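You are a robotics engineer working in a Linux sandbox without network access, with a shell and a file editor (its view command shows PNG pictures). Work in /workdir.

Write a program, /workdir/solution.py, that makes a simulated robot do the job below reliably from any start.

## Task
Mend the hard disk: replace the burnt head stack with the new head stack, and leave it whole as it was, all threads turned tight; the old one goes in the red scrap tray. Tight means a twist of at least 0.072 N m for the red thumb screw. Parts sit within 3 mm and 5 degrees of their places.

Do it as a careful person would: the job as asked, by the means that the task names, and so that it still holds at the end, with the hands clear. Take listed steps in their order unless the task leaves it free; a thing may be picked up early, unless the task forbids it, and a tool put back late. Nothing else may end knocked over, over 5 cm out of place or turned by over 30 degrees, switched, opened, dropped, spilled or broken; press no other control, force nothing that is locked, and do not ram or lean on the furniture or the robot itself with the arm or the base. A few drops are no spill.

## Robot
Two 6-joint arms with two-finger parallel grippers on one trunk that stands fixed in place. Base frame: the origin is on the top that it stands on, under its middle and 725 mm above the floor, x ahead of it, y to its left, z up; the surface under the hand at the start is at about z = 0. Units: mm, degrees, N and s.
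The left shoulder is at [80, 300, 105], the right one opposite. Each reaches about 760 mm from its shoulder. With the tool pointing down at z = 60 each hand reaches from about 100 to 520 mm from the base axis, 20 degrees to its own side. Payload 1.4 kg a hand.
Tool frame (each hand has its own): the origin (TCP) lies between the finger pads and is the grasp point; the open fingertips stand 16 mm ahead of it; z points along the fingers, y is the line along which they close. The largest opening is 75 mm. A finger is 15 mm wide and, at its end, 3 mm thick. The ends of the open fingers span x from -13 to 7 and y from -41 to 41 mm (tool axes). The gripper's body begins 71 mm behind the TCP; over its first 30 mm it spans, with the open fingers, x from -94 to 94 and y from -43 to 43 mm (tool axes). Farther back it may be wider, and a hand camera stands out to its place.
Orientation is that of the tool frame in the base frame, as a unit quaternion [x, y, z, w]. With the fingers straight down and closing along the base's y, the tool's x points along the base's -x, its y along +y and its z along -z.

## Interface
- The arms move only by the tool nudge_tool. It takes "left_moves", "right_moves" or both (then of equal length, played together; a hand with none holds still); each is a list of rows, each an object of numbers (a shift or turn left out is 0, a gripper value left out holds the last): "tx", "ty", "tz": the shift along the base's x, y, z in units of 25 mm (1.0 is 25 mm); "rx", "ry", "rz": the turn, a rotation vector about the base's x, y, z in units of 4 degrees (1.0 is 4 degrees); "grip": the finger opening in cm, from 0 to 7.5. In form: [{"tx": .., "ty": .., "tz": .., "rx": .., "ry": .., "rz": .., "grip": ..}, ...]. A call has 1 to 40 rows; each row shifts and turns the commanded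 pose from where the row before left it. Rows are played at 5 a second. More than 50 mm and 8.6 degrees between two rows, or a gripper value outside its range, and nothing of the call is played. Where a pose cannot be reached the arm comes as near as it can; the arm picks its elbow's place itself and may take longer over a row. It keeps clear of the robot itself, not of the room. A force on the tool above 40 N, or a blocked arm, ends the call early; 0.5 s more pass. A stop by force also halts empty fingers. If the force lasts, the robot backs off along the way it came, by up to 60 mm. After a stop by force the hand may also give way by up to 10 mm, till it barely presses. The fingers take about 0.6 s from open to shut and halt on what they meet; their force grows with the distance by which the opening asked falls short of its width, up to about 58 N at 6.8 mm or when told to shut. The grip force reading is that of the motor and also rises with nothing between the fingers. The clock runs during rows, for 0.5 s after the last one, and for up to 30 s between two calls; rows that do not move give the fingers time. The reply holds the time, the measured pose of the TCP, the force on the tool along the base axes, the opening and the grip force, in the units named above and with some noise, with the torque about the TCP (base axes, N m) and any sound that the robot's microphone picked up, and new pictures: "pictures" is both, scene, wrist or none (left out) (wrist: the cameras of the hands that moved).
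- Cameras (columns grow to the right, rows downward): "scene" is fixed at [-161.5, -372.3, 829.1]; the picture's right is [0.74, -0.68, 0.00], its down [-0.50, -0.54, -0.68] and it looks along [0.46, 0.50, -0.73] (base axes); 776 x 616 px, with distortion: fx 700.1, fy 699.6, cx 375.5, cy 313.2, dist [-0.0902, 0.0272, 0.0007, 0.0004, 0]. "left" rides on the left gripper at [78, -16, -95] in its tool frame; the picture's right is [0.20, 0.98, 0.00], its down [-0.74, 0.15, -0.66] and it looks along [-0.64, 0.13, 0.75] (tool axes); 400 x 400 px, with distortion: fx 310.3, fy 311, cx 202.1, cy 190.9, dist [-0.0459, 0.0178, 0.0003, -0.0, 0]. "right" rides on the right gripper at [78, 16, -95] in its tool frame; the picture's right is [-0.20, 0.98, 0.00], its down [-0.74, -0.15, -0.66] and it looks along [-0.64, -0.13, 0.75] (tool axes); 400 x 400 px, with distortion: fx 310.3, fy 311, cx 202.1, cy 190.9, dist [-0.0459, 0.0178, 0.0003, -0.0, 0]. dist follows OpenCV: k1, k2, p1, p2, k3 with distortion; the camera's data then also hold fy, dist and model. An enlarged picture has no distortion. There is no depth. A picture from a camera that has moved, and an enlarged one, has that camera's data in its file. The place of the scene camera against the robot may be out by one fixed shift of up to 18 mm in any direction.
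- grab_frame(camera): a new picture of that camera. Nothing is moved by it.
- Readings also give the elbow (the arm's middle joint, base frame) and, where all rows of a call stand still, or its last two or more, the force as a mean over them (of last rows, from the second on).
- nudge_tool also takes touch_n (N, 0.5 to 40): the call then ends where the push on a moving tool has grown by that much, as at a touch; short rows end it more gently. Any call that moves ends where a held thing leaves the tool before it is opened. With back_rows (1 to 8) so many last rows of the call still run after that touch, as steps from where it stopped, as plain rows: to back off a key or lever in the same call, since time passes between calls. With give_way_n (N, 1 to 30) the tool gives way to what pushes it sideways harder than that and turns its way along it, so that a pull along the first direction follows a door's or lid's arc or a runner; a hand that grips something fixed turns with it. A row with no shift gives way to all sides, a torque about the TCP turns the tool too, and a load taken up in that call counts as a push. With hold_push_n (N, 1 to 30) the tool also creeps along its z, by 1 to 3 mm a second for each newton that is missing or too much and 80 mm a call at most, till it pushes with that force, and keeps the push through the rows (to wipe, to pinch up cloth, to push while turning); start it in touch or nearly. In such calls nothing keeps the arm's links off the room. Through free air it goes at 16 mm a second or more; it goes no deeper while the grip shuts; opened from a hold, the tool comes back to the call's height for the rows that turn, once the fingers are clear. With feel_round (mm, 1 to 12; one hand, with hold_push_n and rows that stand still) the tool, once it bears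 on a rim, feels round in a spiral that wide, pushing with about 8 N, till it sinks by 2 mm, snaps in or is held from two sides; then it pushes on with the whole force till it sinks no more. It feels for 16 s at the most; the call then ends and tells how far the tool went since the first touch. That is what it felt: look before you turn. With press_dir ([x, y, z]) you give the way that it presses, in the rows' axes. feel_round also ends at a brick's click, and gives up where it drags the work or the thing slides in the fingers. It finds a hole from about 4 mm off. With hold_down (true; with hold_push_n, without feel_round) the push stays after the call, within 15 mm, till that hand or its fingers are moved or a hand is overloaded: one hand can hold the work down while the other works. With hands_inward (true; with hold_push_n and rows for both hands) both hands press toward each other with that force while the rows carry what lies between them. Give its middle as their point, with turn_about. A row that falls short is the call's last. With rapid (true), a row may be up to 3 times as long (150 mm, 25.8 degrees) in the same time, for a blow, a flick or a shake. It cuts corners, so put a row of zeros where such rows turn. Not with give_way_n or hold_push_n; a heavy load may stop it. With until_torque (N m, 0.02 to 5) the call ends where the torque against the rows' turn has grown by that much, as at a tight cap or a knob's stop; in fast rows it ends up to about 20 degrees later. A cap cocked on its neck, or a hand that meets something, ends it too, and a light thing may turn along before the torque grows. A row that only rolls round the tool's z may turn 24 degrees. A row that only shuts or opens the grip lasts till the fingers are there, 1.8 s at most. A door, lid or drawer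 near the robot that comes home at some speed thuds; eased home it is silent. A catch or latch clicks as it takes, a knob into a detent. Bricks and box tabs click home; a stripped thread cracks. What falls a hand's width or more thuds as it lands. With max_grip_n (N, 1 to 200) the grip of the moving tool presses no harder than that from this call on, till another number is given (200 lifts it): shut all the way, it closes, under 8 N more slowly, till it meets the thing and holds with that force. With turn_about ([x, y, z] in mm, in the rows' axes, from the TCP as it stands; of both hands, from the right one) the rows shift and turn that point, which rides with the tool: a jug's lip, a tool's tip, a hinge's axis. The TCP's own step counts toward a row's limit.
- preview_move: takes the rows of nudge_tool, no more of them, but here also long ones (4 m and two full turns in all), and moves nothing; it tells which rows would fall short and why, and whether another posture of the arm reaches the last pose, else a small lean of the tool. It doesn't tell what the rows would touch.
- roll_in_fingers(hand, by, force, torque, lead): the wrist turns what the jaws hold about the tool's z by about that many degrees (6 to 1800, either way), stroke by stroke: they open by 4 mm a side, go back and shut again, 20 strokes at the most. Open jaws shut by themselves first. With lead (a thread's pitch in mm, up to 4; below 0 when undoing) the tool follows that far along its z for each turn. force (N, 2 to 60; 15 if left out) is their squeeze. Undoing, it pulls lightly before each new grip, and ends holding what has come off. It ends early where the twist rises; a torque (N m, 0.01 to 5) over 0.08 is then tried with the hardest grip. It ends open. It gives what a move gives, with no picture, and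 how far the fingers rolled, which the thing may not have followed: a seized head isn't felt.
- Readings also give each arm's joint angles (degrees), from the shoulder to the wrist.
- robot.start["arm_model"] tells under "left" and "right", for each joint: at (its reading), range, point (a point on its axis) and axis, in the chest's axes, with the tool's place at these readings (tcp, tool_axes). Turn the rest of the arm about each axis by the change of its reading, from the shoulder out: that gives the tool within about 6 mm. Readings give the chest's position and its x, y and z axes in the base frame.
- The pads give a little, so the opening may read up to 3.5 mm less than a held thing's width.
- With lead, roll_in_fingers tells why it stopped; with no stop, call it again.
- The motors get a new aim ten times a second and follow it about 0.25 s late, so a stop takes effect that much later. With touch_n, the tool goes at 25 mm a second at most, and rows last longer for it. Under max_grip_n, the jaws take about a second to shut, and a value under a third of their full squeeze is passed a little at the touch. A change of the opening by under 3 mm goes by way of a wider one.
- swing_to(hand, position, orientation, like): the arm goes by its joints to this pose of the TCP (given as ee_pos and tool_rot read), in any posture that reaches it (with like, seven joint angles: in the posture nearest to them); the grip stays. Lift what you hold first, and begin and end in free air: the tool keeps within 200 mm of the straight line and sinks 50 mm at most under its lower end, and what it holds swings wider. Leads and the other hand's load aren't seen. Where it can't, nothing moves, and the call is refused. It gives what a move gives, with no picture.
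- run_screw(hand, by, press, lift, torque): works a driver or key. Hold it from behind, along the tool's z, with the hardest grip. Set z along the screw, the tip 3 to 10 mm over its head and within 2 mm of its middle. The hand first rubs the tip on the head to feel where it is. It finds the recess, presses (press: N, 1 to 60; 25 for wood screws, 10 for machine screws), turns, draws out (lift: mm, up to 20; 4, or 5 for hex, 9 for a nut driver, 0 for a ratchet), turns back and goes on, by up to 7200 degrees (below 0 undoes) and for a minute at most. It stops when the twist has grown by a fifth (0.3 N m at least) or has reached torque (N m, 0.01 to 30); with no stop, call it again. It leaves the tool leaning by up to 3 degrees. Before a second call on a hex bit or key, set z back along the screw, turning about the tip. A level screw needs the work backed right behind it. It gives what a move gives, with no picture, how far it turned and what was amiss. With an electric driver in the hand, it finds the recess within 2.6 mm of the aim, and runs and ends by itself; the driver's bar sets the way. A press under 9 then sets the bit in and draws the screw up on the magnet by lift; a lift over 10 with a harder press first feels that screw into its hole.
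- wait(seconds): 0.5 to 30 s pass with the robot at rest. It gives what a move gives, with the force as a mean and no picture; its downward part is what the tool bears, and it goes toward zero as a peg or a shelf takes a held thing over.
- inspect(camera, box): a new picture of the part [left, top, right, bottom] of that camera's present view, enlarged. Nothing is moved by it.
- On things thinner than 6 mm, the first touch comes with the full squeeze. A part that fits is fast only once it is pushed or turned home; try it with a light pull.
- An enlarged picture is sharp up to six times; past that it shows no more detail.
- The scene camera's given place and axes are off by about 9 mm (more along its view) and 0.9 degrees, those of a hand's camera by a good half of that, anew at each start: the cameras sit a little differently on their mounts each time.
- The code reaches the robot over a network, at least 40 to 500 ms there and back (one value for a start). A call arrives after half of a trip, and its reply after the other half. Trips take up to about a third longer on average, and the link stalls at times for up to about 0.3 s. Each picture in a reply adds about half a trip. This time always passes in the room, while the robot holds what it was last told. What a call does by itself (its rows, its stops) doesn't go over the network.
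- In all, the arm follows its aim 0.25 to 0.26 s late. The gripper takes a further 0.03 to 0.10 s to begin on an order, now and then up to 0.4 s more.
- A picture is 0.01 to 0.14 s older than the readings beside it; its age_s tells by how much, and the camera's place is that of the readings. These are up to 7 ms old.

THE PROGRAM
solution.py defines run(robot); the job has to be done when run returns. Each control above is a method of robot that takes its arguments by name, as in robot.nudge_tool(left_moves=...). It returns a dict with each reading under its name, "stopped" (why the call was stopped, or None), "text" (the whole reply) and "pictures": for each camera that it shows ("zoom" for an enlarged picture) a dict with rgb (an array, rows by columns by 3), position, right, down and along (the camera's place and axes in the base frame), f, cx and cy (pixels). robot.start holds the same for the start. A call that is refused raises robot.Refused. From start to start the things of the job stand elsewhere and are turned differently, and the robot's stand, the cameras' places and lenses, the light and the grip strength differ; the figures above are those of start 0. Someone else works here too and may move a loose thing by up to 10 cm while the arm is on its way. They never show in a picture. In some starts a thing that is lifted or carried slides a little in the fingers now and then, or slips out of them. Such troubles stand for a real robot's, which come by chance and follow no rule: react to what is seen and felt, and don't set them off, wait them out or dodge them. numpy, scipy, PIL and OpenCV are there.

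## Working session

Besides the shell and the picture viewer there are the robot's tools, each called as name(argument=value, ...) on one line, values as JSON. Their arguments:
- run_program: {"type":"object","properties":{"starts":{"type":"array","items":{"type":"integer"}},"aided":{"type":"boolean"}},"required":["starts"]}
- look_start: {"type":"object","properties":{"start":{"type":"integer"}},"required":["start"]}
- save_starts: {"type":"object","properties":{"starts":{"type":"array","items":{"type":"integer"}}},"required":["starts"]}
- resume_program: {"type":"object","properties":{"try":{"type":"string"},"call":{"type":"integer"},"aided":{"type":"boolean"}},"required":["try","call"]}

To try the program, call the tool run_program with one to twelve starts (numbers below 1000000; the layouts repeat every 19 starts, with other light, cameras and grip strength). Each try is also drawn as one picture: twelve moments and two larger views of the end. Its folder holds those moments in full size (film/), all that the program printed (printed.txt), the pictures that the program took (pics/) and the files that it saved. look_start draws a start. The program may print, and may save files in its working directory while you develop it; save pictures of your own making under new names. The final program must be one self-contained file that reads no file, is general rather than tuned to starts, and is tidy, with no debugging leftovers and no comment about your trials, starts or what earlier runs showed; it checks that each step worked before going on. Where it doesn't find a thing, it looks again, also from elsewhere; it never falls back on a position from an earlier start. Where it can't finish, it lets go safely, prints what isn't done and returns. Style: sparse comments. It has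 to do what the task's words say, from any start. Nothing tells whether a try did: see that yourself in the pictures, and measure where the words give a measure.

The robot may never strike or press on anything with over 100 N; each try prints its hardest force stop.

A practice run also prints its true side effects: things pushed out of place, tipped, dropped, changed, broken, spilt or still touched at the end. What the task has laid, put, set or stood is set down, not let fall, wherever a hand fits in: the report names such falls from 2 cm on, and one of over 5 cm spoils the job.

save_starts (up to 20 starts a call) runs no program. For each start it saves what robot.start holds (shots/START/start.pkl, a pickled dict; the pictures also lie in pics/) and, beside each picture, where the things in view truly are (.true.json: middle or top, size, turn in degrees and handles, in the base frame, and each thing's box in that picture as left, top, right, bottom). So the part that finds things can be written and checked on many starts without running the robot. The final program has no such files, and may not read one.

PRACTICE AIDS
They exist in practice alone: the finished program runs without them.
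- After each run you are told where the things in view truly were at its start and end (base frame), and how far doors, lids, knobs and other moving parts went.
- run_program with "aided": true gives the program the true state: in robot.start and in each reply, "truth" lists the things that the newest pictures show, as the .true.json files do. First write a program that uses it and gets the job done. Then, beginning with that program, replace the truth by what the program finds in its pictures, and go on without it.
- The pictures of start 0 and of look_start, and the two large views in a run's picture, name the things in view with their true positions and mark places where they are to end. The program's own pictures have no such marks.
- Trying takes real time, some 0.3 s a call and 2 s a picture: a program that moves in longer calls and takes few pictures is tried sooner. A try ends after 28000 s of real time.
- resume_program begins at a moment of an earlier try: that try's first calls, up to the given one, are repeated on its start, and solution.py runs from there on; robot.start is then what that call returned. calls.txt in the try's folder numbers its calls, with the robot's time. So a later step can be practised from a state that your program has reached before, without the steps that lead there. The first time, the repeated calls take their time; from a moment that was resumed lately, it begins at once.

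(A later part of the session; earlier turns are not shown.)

```bash
cd /workdir && ls && cat build.sh && wc -l src/* && cat src/a_geom.py src/b_vision.py
```

```text
__pycache__
build.sh
dbg.py
dev.py
exp
mont.py
pics
plot.py
runs
sh.py
shots
solution.py
src
src_old1
start0
v
#!/bin/bash
# usage: build.sh exp/x.py
cd /workdir; cat src/[a-d]_*.py > solution.py; sed -n '1,/^def bundle/p' dbg.py | head -n -1 >> solution.py; cat dev.py "$@" >> solution.py; python3 -m py_compile solution.py
  111 src/a_geom.py
  271 src/b_vision.py
  112 src/c_models.py
  294 src/d_arm.py
  183 src/e_hand.py
  971 total
import functools
import itertools

import cv2
import numpy as np
from scipy.spatial import ConvexHull
from scipy.spatial.transform import Rotation

cv2.setNumThreads(1)

# ---------------------------------------------------------------- geometry (mm, degrees)

UP = np.array([0.0, 0.0, 1.0])
DOWN = np.diag([-1.0, 1.0, -1.0])
norm = np.linalg.norm


def unit(v):
    v = np.asarray(v, float)
    return v / (norm(v, axis=-1, keepdims=True) + 1e-12)


def rotm(v):
    return cv2.Rodrigues(np.radians(np.asarray(v, float)))[0]


def rotv(R):
    return Rotation.from_matrix(R[:3, :3]).as_rotvec(degrees=True)


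def rotz(angle):
    return rotm([0, 0, angle])


def pose(p=(0, 0, 0), R=np.eye(3)):
    T = np.eye(4)
    T[:3, :3], T[:3, 3] = R, p
    return T


def flat_pose(x, y, z, yaw=0.0):
    return pose([x, y, z], rotz(yaw))


def inv(T):
    return pose(-T[:3, :3].T @ T[:3, 3], T[:3, :3].T)


def apply(T, X):
    return np.asarray(X, float) @ T[:3, :3].T + T[:3, 3]


def shifted(T, d):
    return pose(T[:3, 3] + d, T[:3, :3])


def twist_pose(x):
    return pose(x[:3], rotm(x[3:]))


def pose_twist(T):
    return np.r_[T[:3, 3], rotv(T)]


def adjoint(T):
    """Takes a small twist in the frame T to the frame in which T is given."""
    R = T[:3, :3]
    return np.block([[R, np.radians(np.cross(T[:3, 3], R.T).T)], [np.zeros((3, 3)), R]])


def wrap(angle, period=360.0):
    return (angle + period / 2) % period - period / 2


def bearing(v):
    return np.degrees(np.arctan2(v[1], v[0]))


def heading(angle):
    return rotz(angle)[:, 0]


def yaw_of(T):
    return bearing(T[:2, 0])


def tilt_of(T):
    return np.degrees(np.arccos(np.clip(T[2, 2], -1, 1)))


def spread(*sigmas):
    return np.diag(np.square(np.array(sigmas, float)))


def circle(r, x=0.0, y=0.0, n=32):
    a = np.arange(n) * 2 * np.pi / n
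    return np.c_[np.cos(a), np.sin(a)] * r / np.cos(np.pi / n) + [x, y]


def rect(x0, x1, y0, y1, r=0.0):
    corners = np.array([[x1 - r, y1 - r], [x0 + r, y1 - r], [x0 + r, y0 + r], [x1 - r, y0 + r]], float)
    if not r:
        return corners
    a = np.radians(np.arange(4)[:, None] * 90 + np.linspace(0, 90, 5))
    return (corners[:, None] + r * np.stack([np.cos(a), np.sin(a)], -1)).reshape(-1, 2)


def wedge(x0, half0, x1, half1):
    return np.array([[x0, -half0], [x1, -half1], [x1, half1], [x0, half0]], float)


# ---------------------------------------------------------------- fitting shapes to pictures

# What grows across an edge toward its inside; a minus sign means that it falls.
RED, GREEN, BLUE, LIGHT, ANY = 1, 2, 3, 4, 5


class Picture:
    """An undistorted picture with its colour features, scaled so that 1 is a clear step."""

    def __init__(self, shot):
        self.rgb = np.ascontiguousarray(shot["rgb"]).astype(np.uint8)
        self.f, self.centre = shot["f"], np.array([shot["cx"], shot["cy"]]) - 0.5
        axes = np.array([shot["right"], shot["down"], shot["along"]]).T
        self.given = pose(shot["position"], Rotation.from_matrix(axes).as_matrix())
        self.size = np.array(self.rgb.shape[1::-1])
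        self.blockers = []
        self.smooth = cv2.GaussianBlur(self.rgb.astype(np.float32), (0, 0), 0.8)
        r, g, b = cv2.split(self.smooth)
        total = r + g + b + 24
        light = np.log(total) / 0.25
        self.features = np.stack([(r - g) / total / 0.1, (g - np.maximum(r, b)) / total / 0.05,
                                  (b - g) / total / 0.1, light, light])

    def project(self, P):
        return P[..., :2] / np.maximum(P[..., 2:], 1) * self.f + self.centre

    def rays(self, uv):
        d = (np.asarray(uv, float) - self.centre) / self.f
        return np.concatenate([d, np.ones_like(d[..., :1])], -1)

    def holds(self, uv, margin=0):
        return ((uv >= margin) & (uv <= self.size - 1 - margin)).all(-1)

    def feature(self, kind, uv):
        u = np.clip(np.rint(uv[..., 0]).astype(np.int32), 0, self.size[0] - 1)
        v = np.clip(np.rint(uv[..., 1]).astype(np.int32), 0, self.size[1] - 1)
        return self.features[abs(kind) - 1, v, u]

    def contrast(self, kind, uv, reach):
        step = self.feature(kind, uv - reach) - self.feature(kind, uv + reach)
        return np.clip(np.where(kind == ANY, abs(step), np.sign(kind) * step), -0.3, 1)


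def hull_planes(points, grow=0.0):
    planes = np.unique(ConvexHull(points).equations.round(4), axis=0)
    planes[:, 3] -= grow
    return planes


def hidden(X, eye, solids):
    """Which points have a convex solid between them and the eye."""
    out = np.zeros(len(X), bool)
    for planes in solids:
        start = X @ planes[:, :3].T + planes[:, 3]
        slope = planes[:, :3] @ eye + planes[:, 3] - start
        t = -start / np.where(abs(slope) < 1e-9, 1e-9, slope)
        out |= np.where(slope < 0, t, 0).max(1).clip(0) < np.where(slope < 0, 1, t).min(1).clip(None, 1)
    return out


class Shape:
    """A thing built of upright convex prisms, kept as points along their edges."""

    def __init__(self):
        self.rows = np.zeros((0, 15))
        self.solids, self.corners, self.names = [], [], []

    def prism(self, name, outline, z0, z1, rim=0, crease=0, step=2.5, foot=None, side=None, top=None):
        """rim, foot and side tell the outline's kind of edge there, crease that of the top's near edges."""
        foot, side = (rim if k is None else k for k in (foot, side))
        part, rows = len(self.names), []
        low = np.c_[outline, np.full(len(outline), z0)]
        high = np.c_[outline if top is None else top, np.full(len(outline), z1)]
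        rise = unit(high - low) if z1 > z0 else np.tile(UP, (len(low), 1))
        out = unit(np.cross(np.roll(low, -1, 0) - low, rise))
        loops = [(high, UP, out, rim, crease), (low, -UP, out, foot, 0)] if z1 > z0 else [(high, UP, 0.02 * out - UP, rim, 0)]
        for loop, cap, sides, kind, inner in loops:
            for p, d, n in zip(loop, np.roll(loop, -1, 0) - loop, sides):
                count = max(1, round(norm(d) / step))
                rows += [[*(p + (k + 0.5) / count * d), *unit(d), *cap, *n, kind, inner, part] for k in range(count)]
        count = round((z1 - z0) / step * 1.5)
        for i, (p, d) in enumerate(zip(low, high - low)):
            rows += [[*(p + (k + 0.5) / count * d), *rise[i], *out[i - 1], *out[i], side, 0, part] for k in range(count)]
        rows = np.array(rows)
        self.rows = np.vstack([self.rows, rows[(rows[:, 12:14] != 0).any(1)]])
        self.names.append(name)
        if z1 > z0:
            every = max(1, len(low) // 16)
            self.corners.append(np.vstack([low[::every], high[::every]]))
            self.solids.append(hull_planes(self.corners[-1], -0.12))
        return self

    def plus(self, other, T=np.eye(4), edges=True):
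        both, rows = Shape(), other.rows.copy() if edges else other.rows[:0].copy()
        rows[:, :12] = (rows[:, :12].reshape(-1, 3) @ T[:3, :3].T).reshape(-1, 12)
        rows[:, :3] += T[:3, 3]
        rows[:, 14] += len(self.names)
        both.rows, both.names = np.vstack([self.rows, rows]), self.names + other.names
        both.solids = self.solids + other.solids_at(T)
        both.corners = self.corners + [apply(T, c) for c in other.corners]
        return both

    @property
    def middle(self):
        return (self.rows[:, :3].min(0) + self.rows[:, :3].max(0)) / 2

    @property
    def radius(self):
        return norm(self.rows[:, :3] - self.middle, axis=1).max()

    def distance(self, X):
        """A lower bound of each point's distance from the shape."""
        return np.min([(X @ planes[:, :3].T + planes[:, 3]).max(-1) for planes in self.solids], 0)

    def solids_at(self, T):
        return [planes @ inv(T) for planes in self.solids]

    def edges(self, pic, T, anywhere=False):
        """The edge points in view: row, pixel, outward normal, kind, pixel shift for a twist."""
        eye, rows = inv(T)[:3, 3], self.rows
        sight = unit(eye - rows[:, :3])
        first, second = (sight * rows[:, 6:9]).sum(1), (sight * rows[:, 9:12]).sum(1)
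        both = (first > 0) & (second > 0)
        kind = np.where(both, rows[:, 13], np.where((first > 0) | (second > 0), rows[:, 12], 0)).astype(int)
        P = apply(T, rows[:, :3])
        keep = np.flatnonzero((kind != 0) & (P[:, 2] > 20))
        if not anywhere:
            keep = keep[pic.holds(pic.project(P[keep]), 4)]
            keep = keep[~hidden(P[keep], np.zeros(3), pic.blockers)]
        keep = keep[~hidden(rows[keep, :3], eye, self.solids)]
        rows, P, R = rows[keep], P[keep], T[:3, :3]
        flow = np.zeros((len(P), 2, 3))
        flow[:, 0, 0] = flow[:, 1, 1] = 1
        flow[:, :, 2] = -P[:, :2] / P[:, 2:]
        flow = (flow * (pic.f / P[:, 2, None, None])) @ R
        facing = np.where(first[keep, None] > 0, rows[:, 6:9], rows[:, 9:12])
        other = rows[:, 6:9] + rows[:, 9:12] - facing
        outward = other - facing * (other * facing).sum(1, keepdims=True)
        normal = unit(np.einsum("nij,nj->ni", flow, rows[:, 3:6])[:, ::-1] * [1, -1])
        normal *= np.sign(np.einsum("ni,nij,nj->n", normal, flow, outward))[:, None]
        flow = np.concatenate([flow, np.radians(np.cross(rows[:, None, :3], flow))], 2)
        return keep, pic.project(P), normal, kind[keep], flow


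def find_edges(pic, uv, normal, kind, reach):
    """Offset along each normal of the best edge of its kind, and how clear that edge is."""
    s = np.arange(-reach - 2, reach + 3, dtype=np.float32)
    line = (uv[:, None] + normal[:, None] * s[:, None]).astype(np.float32)
    aside = (normal[:, None, ::-1] * [1.5, -1.5]).astype(np.float32)
    colour = sum(cv2.remap(pic.smooth, line + k * aside, None, cv2.INTER_LINEAR,
                           borderMode=cv2.BORDER_REPLICATE) for k in (-1, 0, 1)) / 3
    slope = norm(colour[:, 2:] - colour[:, :-2], axis=2)
    low, mid, high = slope[:, :-2], slope[:, 1:-1], slope[:, 2:]
    sharp = mid / (norm(colour[:, 2:-2], axis=2) + 30)
    fits = pic.contrast(kind[:, None], line[:, 2:-2], normal[:, None] * 2.5).clip(0)
    score = np.where(kind[:, None] == ANY, 1, fits) * sharp / (sharp + 0.08) * ((mid >= low) & (mid > high))
    i = np.arange(len(uv))
    k = (score * (1 - 0.4 * (s[2:-2] / reach) ** 2)).argmax(1)
    bend = np.maximum(2 * mid[i, k] - low[i, k] - high[i, k], 1e-6)
    return s[2:-2][k] + np.clip((high[i, k] - low[i, k]) / bend / 2, -0.5, 0.5), score[i, k]


def search(pic, shape, T, cov, tries=1200):
    """Coarse random search for the pose whose outline stands out best."""
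    _, uv, normal, kind, flow = shape.edges(pic, T)
    rng = np.random.default_rng(0)
    if len(uv) < 8:
        return T
    pick = rng.permutation(len(uv))[:160]
    uv, normal, flow = (a[pick].astype(np.float32) for a in (uv, normal, flow))
    best, root = np.zeros((1, 6)), np.linalg.cholesky(cov + 1e-9 * np.eye(6))
    blur = np.median(norm(flow @ root, axis=(1, 2)))
    while blur > 1.5:
        x = best[rng.integers(len(best), size=tries)] + rng.normal(size=(tries, 6)) @ root.T
        x[:len(best)] = best
        at = uv + (x.astype(np.float32) @ flow.reshape(-1, 6).T).reshape(tries, -1, 2)
        reach = rng.uniform(2, 2.5 + blur / 3, (len(uv), 1)).astype(np.float32)
        score = (pic.contrast(kind[pick], at, normal * reach) * pic.holds(at)).mean(1)
        best = x[np.argsort(-score)[:10]]
        root, blur, tries = root * 0.55, blur * 0.55, max(400, tries * 2 // 3)
    return T @ twist_pose(best[0])


def plan_view(pic, camera, grid, blur):
    """The picture's features at a grid of points, and which of them it shows."""
    P = apply(inv(camera), grid)
    uv, sigma = pic.project(P).astype(np.float32), blur * pic.f / max(np.median(P[..., 2]), 100)
    maps = [cv2.remap(cv2.GaussianBlur(f, (0, 0), sigma), uv, None, cv2.INTER_LINEAR, borderMode=cv2.BORDER_REPLICATE)
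            for f in pic.features]
    return maps, pic.holds(uv)


def sweep(pic, camera, shape, centre, half, rest=np.eye(4), count=3):
    """The places within a square where the shape's outline stands out best, each with its score."""
    cell, middle = max(0.8, shape.radius / 28), apply(rest, shape.middle)
    origin, n, pad = np.r_[centre[:2], middle[2]], int(half / cell), 45
    steps = np.arange(-n - pad, n + pad + 1) * cell
    maps, shown = plan_view(pic, camera, origin + np.stack(np.meshgrid(steps, steps, 0, indexing="ij"), -1)[:, :, 0], 0.4 * cell)

    @functools.cache
    def response(kind, way):
        dx, dy, _ = 1.2 * heading(22.5 * way)
        inner, outer = (cv2.warpAffine(maps[abs(kind) - 1], np.array([[1, 0, k * dy], [0, 1, k * dx]]), shown.shape,
                                       borderMode=cv2.BORDER_REPLICATE) for k in (1, -1))
        step = abs(inner - outer) if kind == ANY else (inner - outer) * (1 if kind > 0 else -1)
        return step.clip(-0.3, 1) * shown

    def cells(uv):
        rays = pic.rays(uv) @ camera[:3, :3].T
        return (camera[:3, 3] - origin + rays * (origin[2] - camera[2, 3]) / rays[:, 2:])[:, :2] / cell

    def placed(i, j, yaw):
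        return flat_pose(*(origin[:2] + np.array([i, j]) * cell), middle[2], yaw) @ pose(-middle) @ rest

    yaws, size, found = np.arange(0, 360, 5), 2 * n + 1, []
    scores = np.zeros((len(yaws), size, size), np.float32)
    for score, yaw in zip(scores, yaws):
        _, uv, normal, kind, _ = shape.edges(pic, inv(camera) @ placed(0, 0, yaw), anywhere=True)
        at = cells(uv)
        ways = np.rint(bearing((cells(uv + normal[:, ::-1] * [-1, 1]) - at).T) / 22.5 + 4).astype(int) % 16
        at = (np.rint(at).astype(int) + pad).clip(0, 2 * pad)
        some = range(0, len(uv), max(1, len(uv) // 120))
        for k in some:
            score += response(int(kind[k]), int(ways[k]))[at[k, 0]:, at[k, 1]:][:size, :size]
        score /= max(len(some), 1)
    best = scores.max(0)
    for _ in range(count):
        i, j = np.unravel_index(best.argmax(), best.shape)
        found.append((best[i, j], placed(i - n, j - n, yaws[scores[:, i, j].argmax()])))
        best[max(0, i - 8):i + 9, max(0, j - 8):j + 9] = -1
    return found


class Fit:
    """The pose of a shape in a camera's frame, from pictures taken at one place."""

    def __init__(self, pics, shape, T, cov, coarse=True, tries=1200):
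        guess, prior = T, np.linalg.inv(cov + 1e-9 * np.eye(6))
        if coarse:
            T = search(pics[0], shape, T, cov, tries)
        self.shape, self.info, self.share, self.count, self.matches = shape, np.zeros((6, 6)), 0.0, 0, []
        for reach in (7, 4, 3):
            self.matches = []
            for pic in pics:
                keep, uv, normal, kind, flow = shape.edges(pic, T)
                if len(keep):
                    offset, score = find_edges(pic, uv, normal, kind, reach)
                    self.matches.append((keep, offset, score, np.einsum("ni,nij->nj", normal, flow), uv, normal, pic))
            if not self.matches:
                break
            keep, offset, score, J = (np.concatenate([m[i] for m in self.matches]) for i in range(4))
            x, away = np.zeros(6), pose_twist(inv(guess) @ T)
            for width in np.geomspace(reach, max(0.6, reach / 6), 6):
                miss = offset - J @ x
                weight = np.where(score > 0.15, score, 0) / (1 + (miss / width) ** 2) ** 2
                self.info = (J.T * weight) @ J
                x = np.linalg.solve(self.info + prior, (J.T * weight) @ offset - prior @ away)
            T = T @ twist_pose(x)
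            self.parts, self.good = shape.rows[keep, 14].astype(int), (score > 0.2) & (abs(offset - J @ x) < 1.5)
            self.share, self.count = self.good.mean(), self.good.sum()
        self.T, self.cov = T, np.linalg.inv(self.info + prior)
        self.quality = self.share * min(1, self.count / 35)

    def seen(self, name):
        """How many edge points of that part were found, and how many were looked for."""
        if not self.matches:
            return 0, 0
        mine = np.isin(self.parts, [i for i, n in enumerate(self.shape.names) if n == name])
        return self.good[mine].sum(), mine.sum()
```

```bash
cd /workdir && cat src/c_models.py src/e_hand.py
```

```text
# ---------------------------------------------------------------- the shapes of the things

TIP = 15.8
PAD = np.array([0, 0, 10.0])  # the point between the fingers that takes a thing's grip point
POSTS = [(-66, 43.5), (66, -43.5), (-66, -43.5), (66, 43.5)]
HOLDER_HOLES = [-48, -16, 16, 48]
COVER_SEAT = flat_pose(0, 0, 13.5)
STACK_SEAT = flat_pose(-40, -8, 15, 69)
MAGNET_SEAT = STACK_SEAT @ flat_pose(-20, 0, 3)
SCREW_HOME, THREAD, PITCH = 23.0, 3.05, 0.5


def fingers(opening, kind):
    shape = Shape()
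    for k in (-1, 1):
        end = rect(-5.8, 5.8, *sorted(k * (opening / 2 + np.array([0, 2.9]))))
        knee = rect(-29.1, 5.8, *sorted(k * (opening / 2 + np.array([0.5, 7.7]))))
        shape.prism("finger", knee, -11, TIP, kind, step=1, foot=0, top=end)
    return shape


def hand_hulls(opening):
    hulls = [[[x, y, z] for z in (-68, -100) for x in (-94, 20) for y in (-44, 44)]]
    for k in (-1, 1):
        rings = [[[x, k * (opening / 2 + y), z] for x in xs for y in (0, thick)]
                 for xs, thick, z in (((-5.8, 5.8), 2.9, TIP), ((-29.1, 5.8), 7.7, -11), ((-82, 7), 34, -71))]
        hulls += [rings[0] + rings[1], rings[1] + rings[2]]
    return np.array(hulls, float)


def finger_points(opening):
    hulls = hand_hulls(opening)[1::2]
    return np.vstack([hulls[:, :4] + s * (hulls[:, 4:] - hulls[:, :4]) for s in np.linspace(0, 1.6, 12)]).reshape(-1, 3)


def cradle():
    shape = Shape().prism("cradle", rect(-78.9, 78.9, -56.15, 56.15), 0, 11.1, BLUE, step=4)
    shape.prism("tab", rect(-11, 11, -69, 69), 0, 3)
    for y in (-63.4, 63.4):
        shape.prism("bolt", circle(2.95, 0, y, 12), 3.8, 3.8, LIGHT)
    return shape


def cover():
    shape = Shape().prism("cover", rect(-73.3, 73.3, -50.6, 50.6), -0.3, 17.3, -GREEN, step=4, foot=LIGHT, side=0)
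    shape.prism("label", rect(-62.06, -24.56, -33.06, 33.06), 17.3, 17.3, LIGHT)
    shape.prism("stripe", rect(-24.56, -18.06, -33.06, 33.06), 17.3, 17.3, RED)
    for x, y in POSTS:
        shape.prism("hole", circle(2.4, x, y, 12), 17.4, 17.4, -LIGHT)
    shape.prism("knob", circle(9), 19.1, 34.4, GREEN, foot=0)
    return shape.prism("flange", circle(12.95), 17.3, 19.1, GREEN)


def body():
    shape = Shape().prism("rim", rect(-73.3, 73.3, -50.6, 50.6), 5, 13.2)
    for x, y in POSTS:
        shape.prism("post", circle(4.5, x, y), 14, 25.5, side=ANY).prism("post", circle(3.66, x, y, 16), 28.5, 28.5, ANY)
        shape.prism("post", circle(1.76, x, y, 12), 28.5, 28.5, -LIGHT)
    shape.prism("floor", rect(-69.45, 69.45, -47, 47), 13.9, 13.9, LIGHT, step=4)
    shape.prism("socket", rect(-66.3, -53.7, 8.2, 31.8, 1), 13.9, 19.2, -LIGHT)
    shape.prism("socket", rect(-64.55, -55.45, 11.9, 28.1), 19.2, 19.2, -BLUE, step=1.5)
    shape.prism("platter", circle(47.5, 21, 0, 96), 18, 23.8, ANY, ANY, step=4, foot=0, side=0)
    shape.prism("spindle", circle(16, 21), 25.2, 25.2, ANY)
    bay = Shape().prism("washer", circle(6.97), -0.07, -0.07, ANY)
    bay.prism("pivot", circle(2.05, n=24), 0, 9, side=ANY, step=1.5).prism("pivot", circle(1.27, n=12), 10.84, 10.84, ANY)
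    bay.prism("yoke", rect(-27.9, -12.1, -20.9, 20.9, 4.75), -1, 2.67, ANY, foot=0, side=0)
    for k in (-1, 1):
        bay.prism("ramp", rect(45.1, 52, 4 * k - 1.45, 4 * k + 1.45), -1.1, 11.1, -BLUE, step=1.5)
        bay.prism("pin", circle(1.57, -20, 16.6 * k, 24), 3, 6.5, side=ANY, step=1)
    return shape.plus(bay, STACK_SEAT)


def stack(outline, wire):
    """The origin is the foot of its bore, and x points to the heads."""
    shape = Shape().prism("hub", circle(7.45), 0, 12.8, outline, ANY, foot=ANY)
    shape.prism("bore", circle(2.15, n=16), 12.8, 12.8, -LIGHT)
    shape.prism("arms", wedge(5, 4.86, 52, 0.88), 2.2, 10.85, outline, side=0, step=1.6)
    shape.prism("coil", wedge(-26.55, 10.05, -6, 4.57), 7, 7.7, outline, side=0, step=1.5)
    shape.prism("wire", wedge(-24.8, 8, -10, 3.9), 7.7, 7.7, wire, step=1.5)
    return shape.prism("wire", wedge(-21.3, 3.9, -14, 1.74), 7.7, 7.7, -wire, step=1.5)


def magnet():
    shape = Shape().prism("plate", rect(-7.85, 7.85, -20.8, 20.8, 4.75), 6.08, 10.36, ANY, step=1.5)
    for y in (-16.55, 16.55):
        shape.prism("dot", circle(1.44, 0, y, 16), 10.6, 10.6, -LIGHT)
        shape.prism("boss", circle(3.88, 0, y, 24), -0.1, 6.08, foot=ANY, side=ANY, step=1.5)
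    return shape


def screw():
    """The origin is its tip."""
    shape = Shape().prism("head", circle(7.26, n=96), 11.45, 20.7, RED, step=1, side=0)
    shape.prism("face", circle(6.46, n=48), 21.7, 21.7, ANY)
    return shape.prism("shaft", circle(1.52, n=24), 0.43, 11.45, foot=ANY)


def holder():
    shape = Shape().prism("bar", rect(-64, 64, -13, 13, 3), 0, 11.8, -GREEN, step=3)
    for x in HOLDER_HOLES:
        shape.prism("hole", circle(2.1, x, 0, 16), 12, 12, -LIGHT)
    return shape


def tray():
    return Shape().prism("tray", rect(-64, 64, -49, 49, 5), 0, 24, RED, step=3, side=0, top=rect(-65, 65, -50, 50, 5))


TRUNK = Shape().prism("pole", circle(24), 0, 800).prism("foot", circle(44), 0, 45)
HAND_RIM = np.array([[x, y, -80] for x in np.linspace(-94, 10, 5) for y in (-43, 0, 43)] + [[90, -25, -95], [90, 25, -95]])


# ---------------------------------------------------------------- cameras and hands

KNOWN = spread(1.5, 1.5, 1, 0.4, 0.4, 1)
ROUGH = spread(6, 6, 3, 1.5, 1.5, 5)
ASKEW = spread(6, 6, 6, 8, 8, 6)


def grasp(z, yaw=0.0, lean=0.0, x=0.0):
    """The tool's pose on a thing. At yaw 180 the camera is on the thing's +x side; a lean below 0 lowers the camera."""
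    return pose([x, 0, z], rotz(yaw) @ DOWN @ rotm([0, lean, 0])) @ pose(-PAD)


class Thing:
    def __init__(self, name, shape, grasps=(), width=0.0, opening=0.0, force=35.0):
        self.name, self.shape, self.grasps = name, shape, list(grasps)
        self.width, self.opening, self.force = width, opening, force
        self.T = None

    @property
    def middle(self):
        return apply(self.T, self.shape.middle)


def best_fit(pics, shape, T, doubts, enough=0.8):
    """Fits with ever more doubt about the guess till most of the outline is found."""
    best = None
    for doubt in doubts:
        fit = Fit(pics, shape, T, doubt, tries=2500)
        fit = Fit(pics, shape, fit.T, doubt, coarse=False)
        if best is None or fit.quality > best.quality + 0.03:
            best = fit
        if best.quality > enough:
            break
    note_fit(best, pics, T)  # dev
    return best


class Eye:
    def __init__(self, robot, name):
        self.robot, self.name = robot, name
        self.wide = Picture(robot.start["pictures"][name])

    def picture(self, box=None):
        box = [0, 0, *self.wide.size] if box is None else box
        return Picture(self.robot.inspect(camera=self.name, box=[int(b) for b in box])["pictures"]["zoom"])

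    def zoom(self, point, radius):
        P, size = apply(inv(self.camera), point), self.wide.size
        half = size * np.clip(radius * self.wide.f / max(P[2], 1) / size.min(), 1 / 12, 1 / 2)
        uv = self.wide.project(P).clip(half, size - half)
        return self.picture([*(uv - half), *(uv + half)])

    def measure(self, thing, doubts=(KNOWN, ROUGH), pics=None, least=0.55):
        """Updates the thing's pose, if it is seen near where it was thought to be."""
        pics = pics or [self.zoom(thing.middle, thing.shape.radius + 14)]
        fit = best_fit(pics, thing.shape, inv(self.camera) @ thing.T, doubts)
        log("  measure", self.name, thing.name, fit.quality, fit.count, pose_twist(inv(thing.T) @ self.camera @ fit.T))  # dev
        if fit.quality >= least:
            thing.T = self.camera @ fit.T
        return fit.quality >= least

    def spot(self, thing, views, rests=(np.eye(4),), doubts=(ROUGH, ASKEW)):
        """Seeks the thing in views, each a picture with the middle and half width of a square on the table."""
        found = []
        for (pic, centre, half), rest in itertools.product(views, rests):
            found += [(score, pic, T) for score, T in sweep(pic, self.camera, thing.shape, centre, half, rest)]
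        found.sort(key=lambda f: -f[0])
        log("  spot", thing.name, [(round(float(s), 2), T[:2, 3].round()) for s, _, T in found[:5]])  # dev
        for score, pic, T in found[:3]:
            likely = Thing(thing.name, thing.shape)
            likely.T = T
            if score > 0.2 and self.measure(likely, doubts, least=0.6):
                thing.T = likely.T
                return True
        return False


class Overhead(Eye):
    def __init__(self, robot):
        super().__init__(robot, "scene")
        self.camera = self.wide.given

    def survey(self):
        centres = [np.array([x, y, 0.0]) for x in (160, 390) for y in (-160, 70, 300)]
        return [(self.zoom(centre, 215), centre, 120) for centre in centres]


class Hand(Arm, Eye):
    def __init__(self, robot, side):
        Arm.__init__(self, robot, side)
        Eye.__init__(self, robot, side)
        self.mount = inv(self.kin.home) @ self.wide.given
        self.held, self.hold = None, None
        self.mounted = self.aligned = False

    @property
    def camera(self):
        return self.tool @ self.mount

    def picture(self, box=None):
        pic = super().picture(box)
        pic.blockers = [hull_planes(apply(inv(self.mount), hull), 1.2) for hull in hand_hulls(self.opening)]
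        return pic

    def past_load(self, pic):
        """Marks what the held thing hides in the picture."""
        if self.held:
            pic.blockers += [hull_planes(apply(inv(self.mount) @ self.hold, c), 0.8) for c in self.held.shape.corners]
        return pic

    def find_mount(self):
        """Finds from the fingers' outline how the camera sits on the hand."""
        pics = [Eye.picture(self), Eye.picture(self, np.tile(self.wide.size, 2) * [0.175, 0.075, 0.825, 0.725])]
        fit = Fit(pics, fingers(self.opening, -LIGHT), inv(self.mount), spread(4, 4, 4, 0.2, 0.2, 0.2))
        fit = Fit(pics, fingers(self.opening, ANY), fit.T, spread(2, 2, 2, 0.2, 0.2, 0.2), coarse=False)
        log("mount", self.side, pose_twist(inv(self.mount) @ inv(fit.T)), fit.quality)  # dev
        if fit.quality > 0.7:
            self.mount, self.mounted = inv(fit.T), True

    def sight(self, landmark, pic=None):
        """Corrects the arm's model by a look at a thing whose place is known."""
        H = adjoint(inv(landmark.T) @ self.tool) @ self.kin.sensitivity(self.q)
        doubt = H @ self.kin.cov @ H.T + spread(1, 1, 1, 0.3, 0.3, 0.3)
        pic = pic or self.past_load(self.picture())
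        fit = best_fit([pic], landmark.shape, inv(self.camera) @ landmark.T, (doubt, 2 * doubt, 5 * doubt), 0.65)
        log("  sight", self.side, fit.quality, fit.count, pose_twist(inv(landmark.T) @ self.camera @ fit.T))  # dev
        if fit.quality > 0.5:
            noise = np.linalg.inv(fit.info + 1e-3 * np.eye(6)) + spread(0.15, 0.15, 0.1, 0.04, 0.04, 0.06)
            self.kin.learn(self.q, self.mount @ fit.T, landmark.T, noise)
        return fit.quality > 0.5

    def facing(self, point, roll=0.0):
        """An upright frame at a point, in which a grasp of yaw 0 takes about that roll of the wrist."""
        return pose(point, rotz(bearing(point - self.foot) + roll))

    def close_on(self, thing):
        self.grip(0, thing.force)
        log(" close", thing.name, self.opening, self.reply[self.side + "_grasp_force"], pose_twist(inv(thing.T) @ self.tool @ pose(PAD, DOWN))[:3])  # dev
        if not -3.5 < self.opening - thing.width < 1.5:
            self.grip(thing.opening)
            raise Failure(f"the fingers did not close on the {thing.name}")
        self.held, self.hold = thing, inv(self.tool) @ thing.T
        self.hold[1, 3] -= apply(self.hold, apply(inv(self.hold), PAD) * [1, 0, 1])[1]

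    def check_hold(self, pic=None):
        """Sees how the held thing now lies in the fingers."""
        thing = self.held
        pic = pic or self.zoom(apply(self.tool @ self.hold, thing.shape.middle), thing.shape.radius + 10)
        doubts = (spread(1, 0.4, 1, 1, 2, 2), spread(3, 0.5, 3, 3, 7, 5), spread(5, 1, 5, 5, 14, 10))
        fit = best_fit([pic], thing.shape, inv(self.mount) @ self.hold, doubts)
        log("  hold", thing.name, fit.quality, fit.count, pose_twist(inv(self.hold) @ self.mount @ fit.T), self.opening)  # dev
        if fit.quality < 0.45 or self.opening < thing.width - 5:
            raise Failure(f"the {thing.name} is not seen in the fingers")
        self.hold = self.mount @ fit.T
        thing.T = self.tool @ self.hold
        return pic

    def carry(self, place):
        self.go(place @ inv(self.hold))

    def let_go(self, rise=16.0):
        thing = self.held
        thing.T, self.held = self.tool @ self.hold, None
        self.grip(max(thing.opening, self.opening + 4))
        self.rise(rise)

    def set_down(self, place):
        """Stands the held thing on a level surface and sees that it stays."""
        thing = self.held
        self.carry(shifted(place, UP * 24))
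        self.check_hold()
        self.move(shifted(place, UP * 4) @ inv(self.hold), 6)
        for _ in range(4):
            before = self.tool[2, 3]
            self.dip(5, PAD)
            log("  down", (self.tool @ self.hold)[:3, 3] - place[:3, 3])  # dev
            if before - self.tool[2, 3] < 2.5:
                break
        self.let_go(24)
        if not self.measure(thing, (KNOWN, ROUGH, ASKEW), least=0.45):
            raise Failure(f"the {thing.name} is not where it was set down")
```

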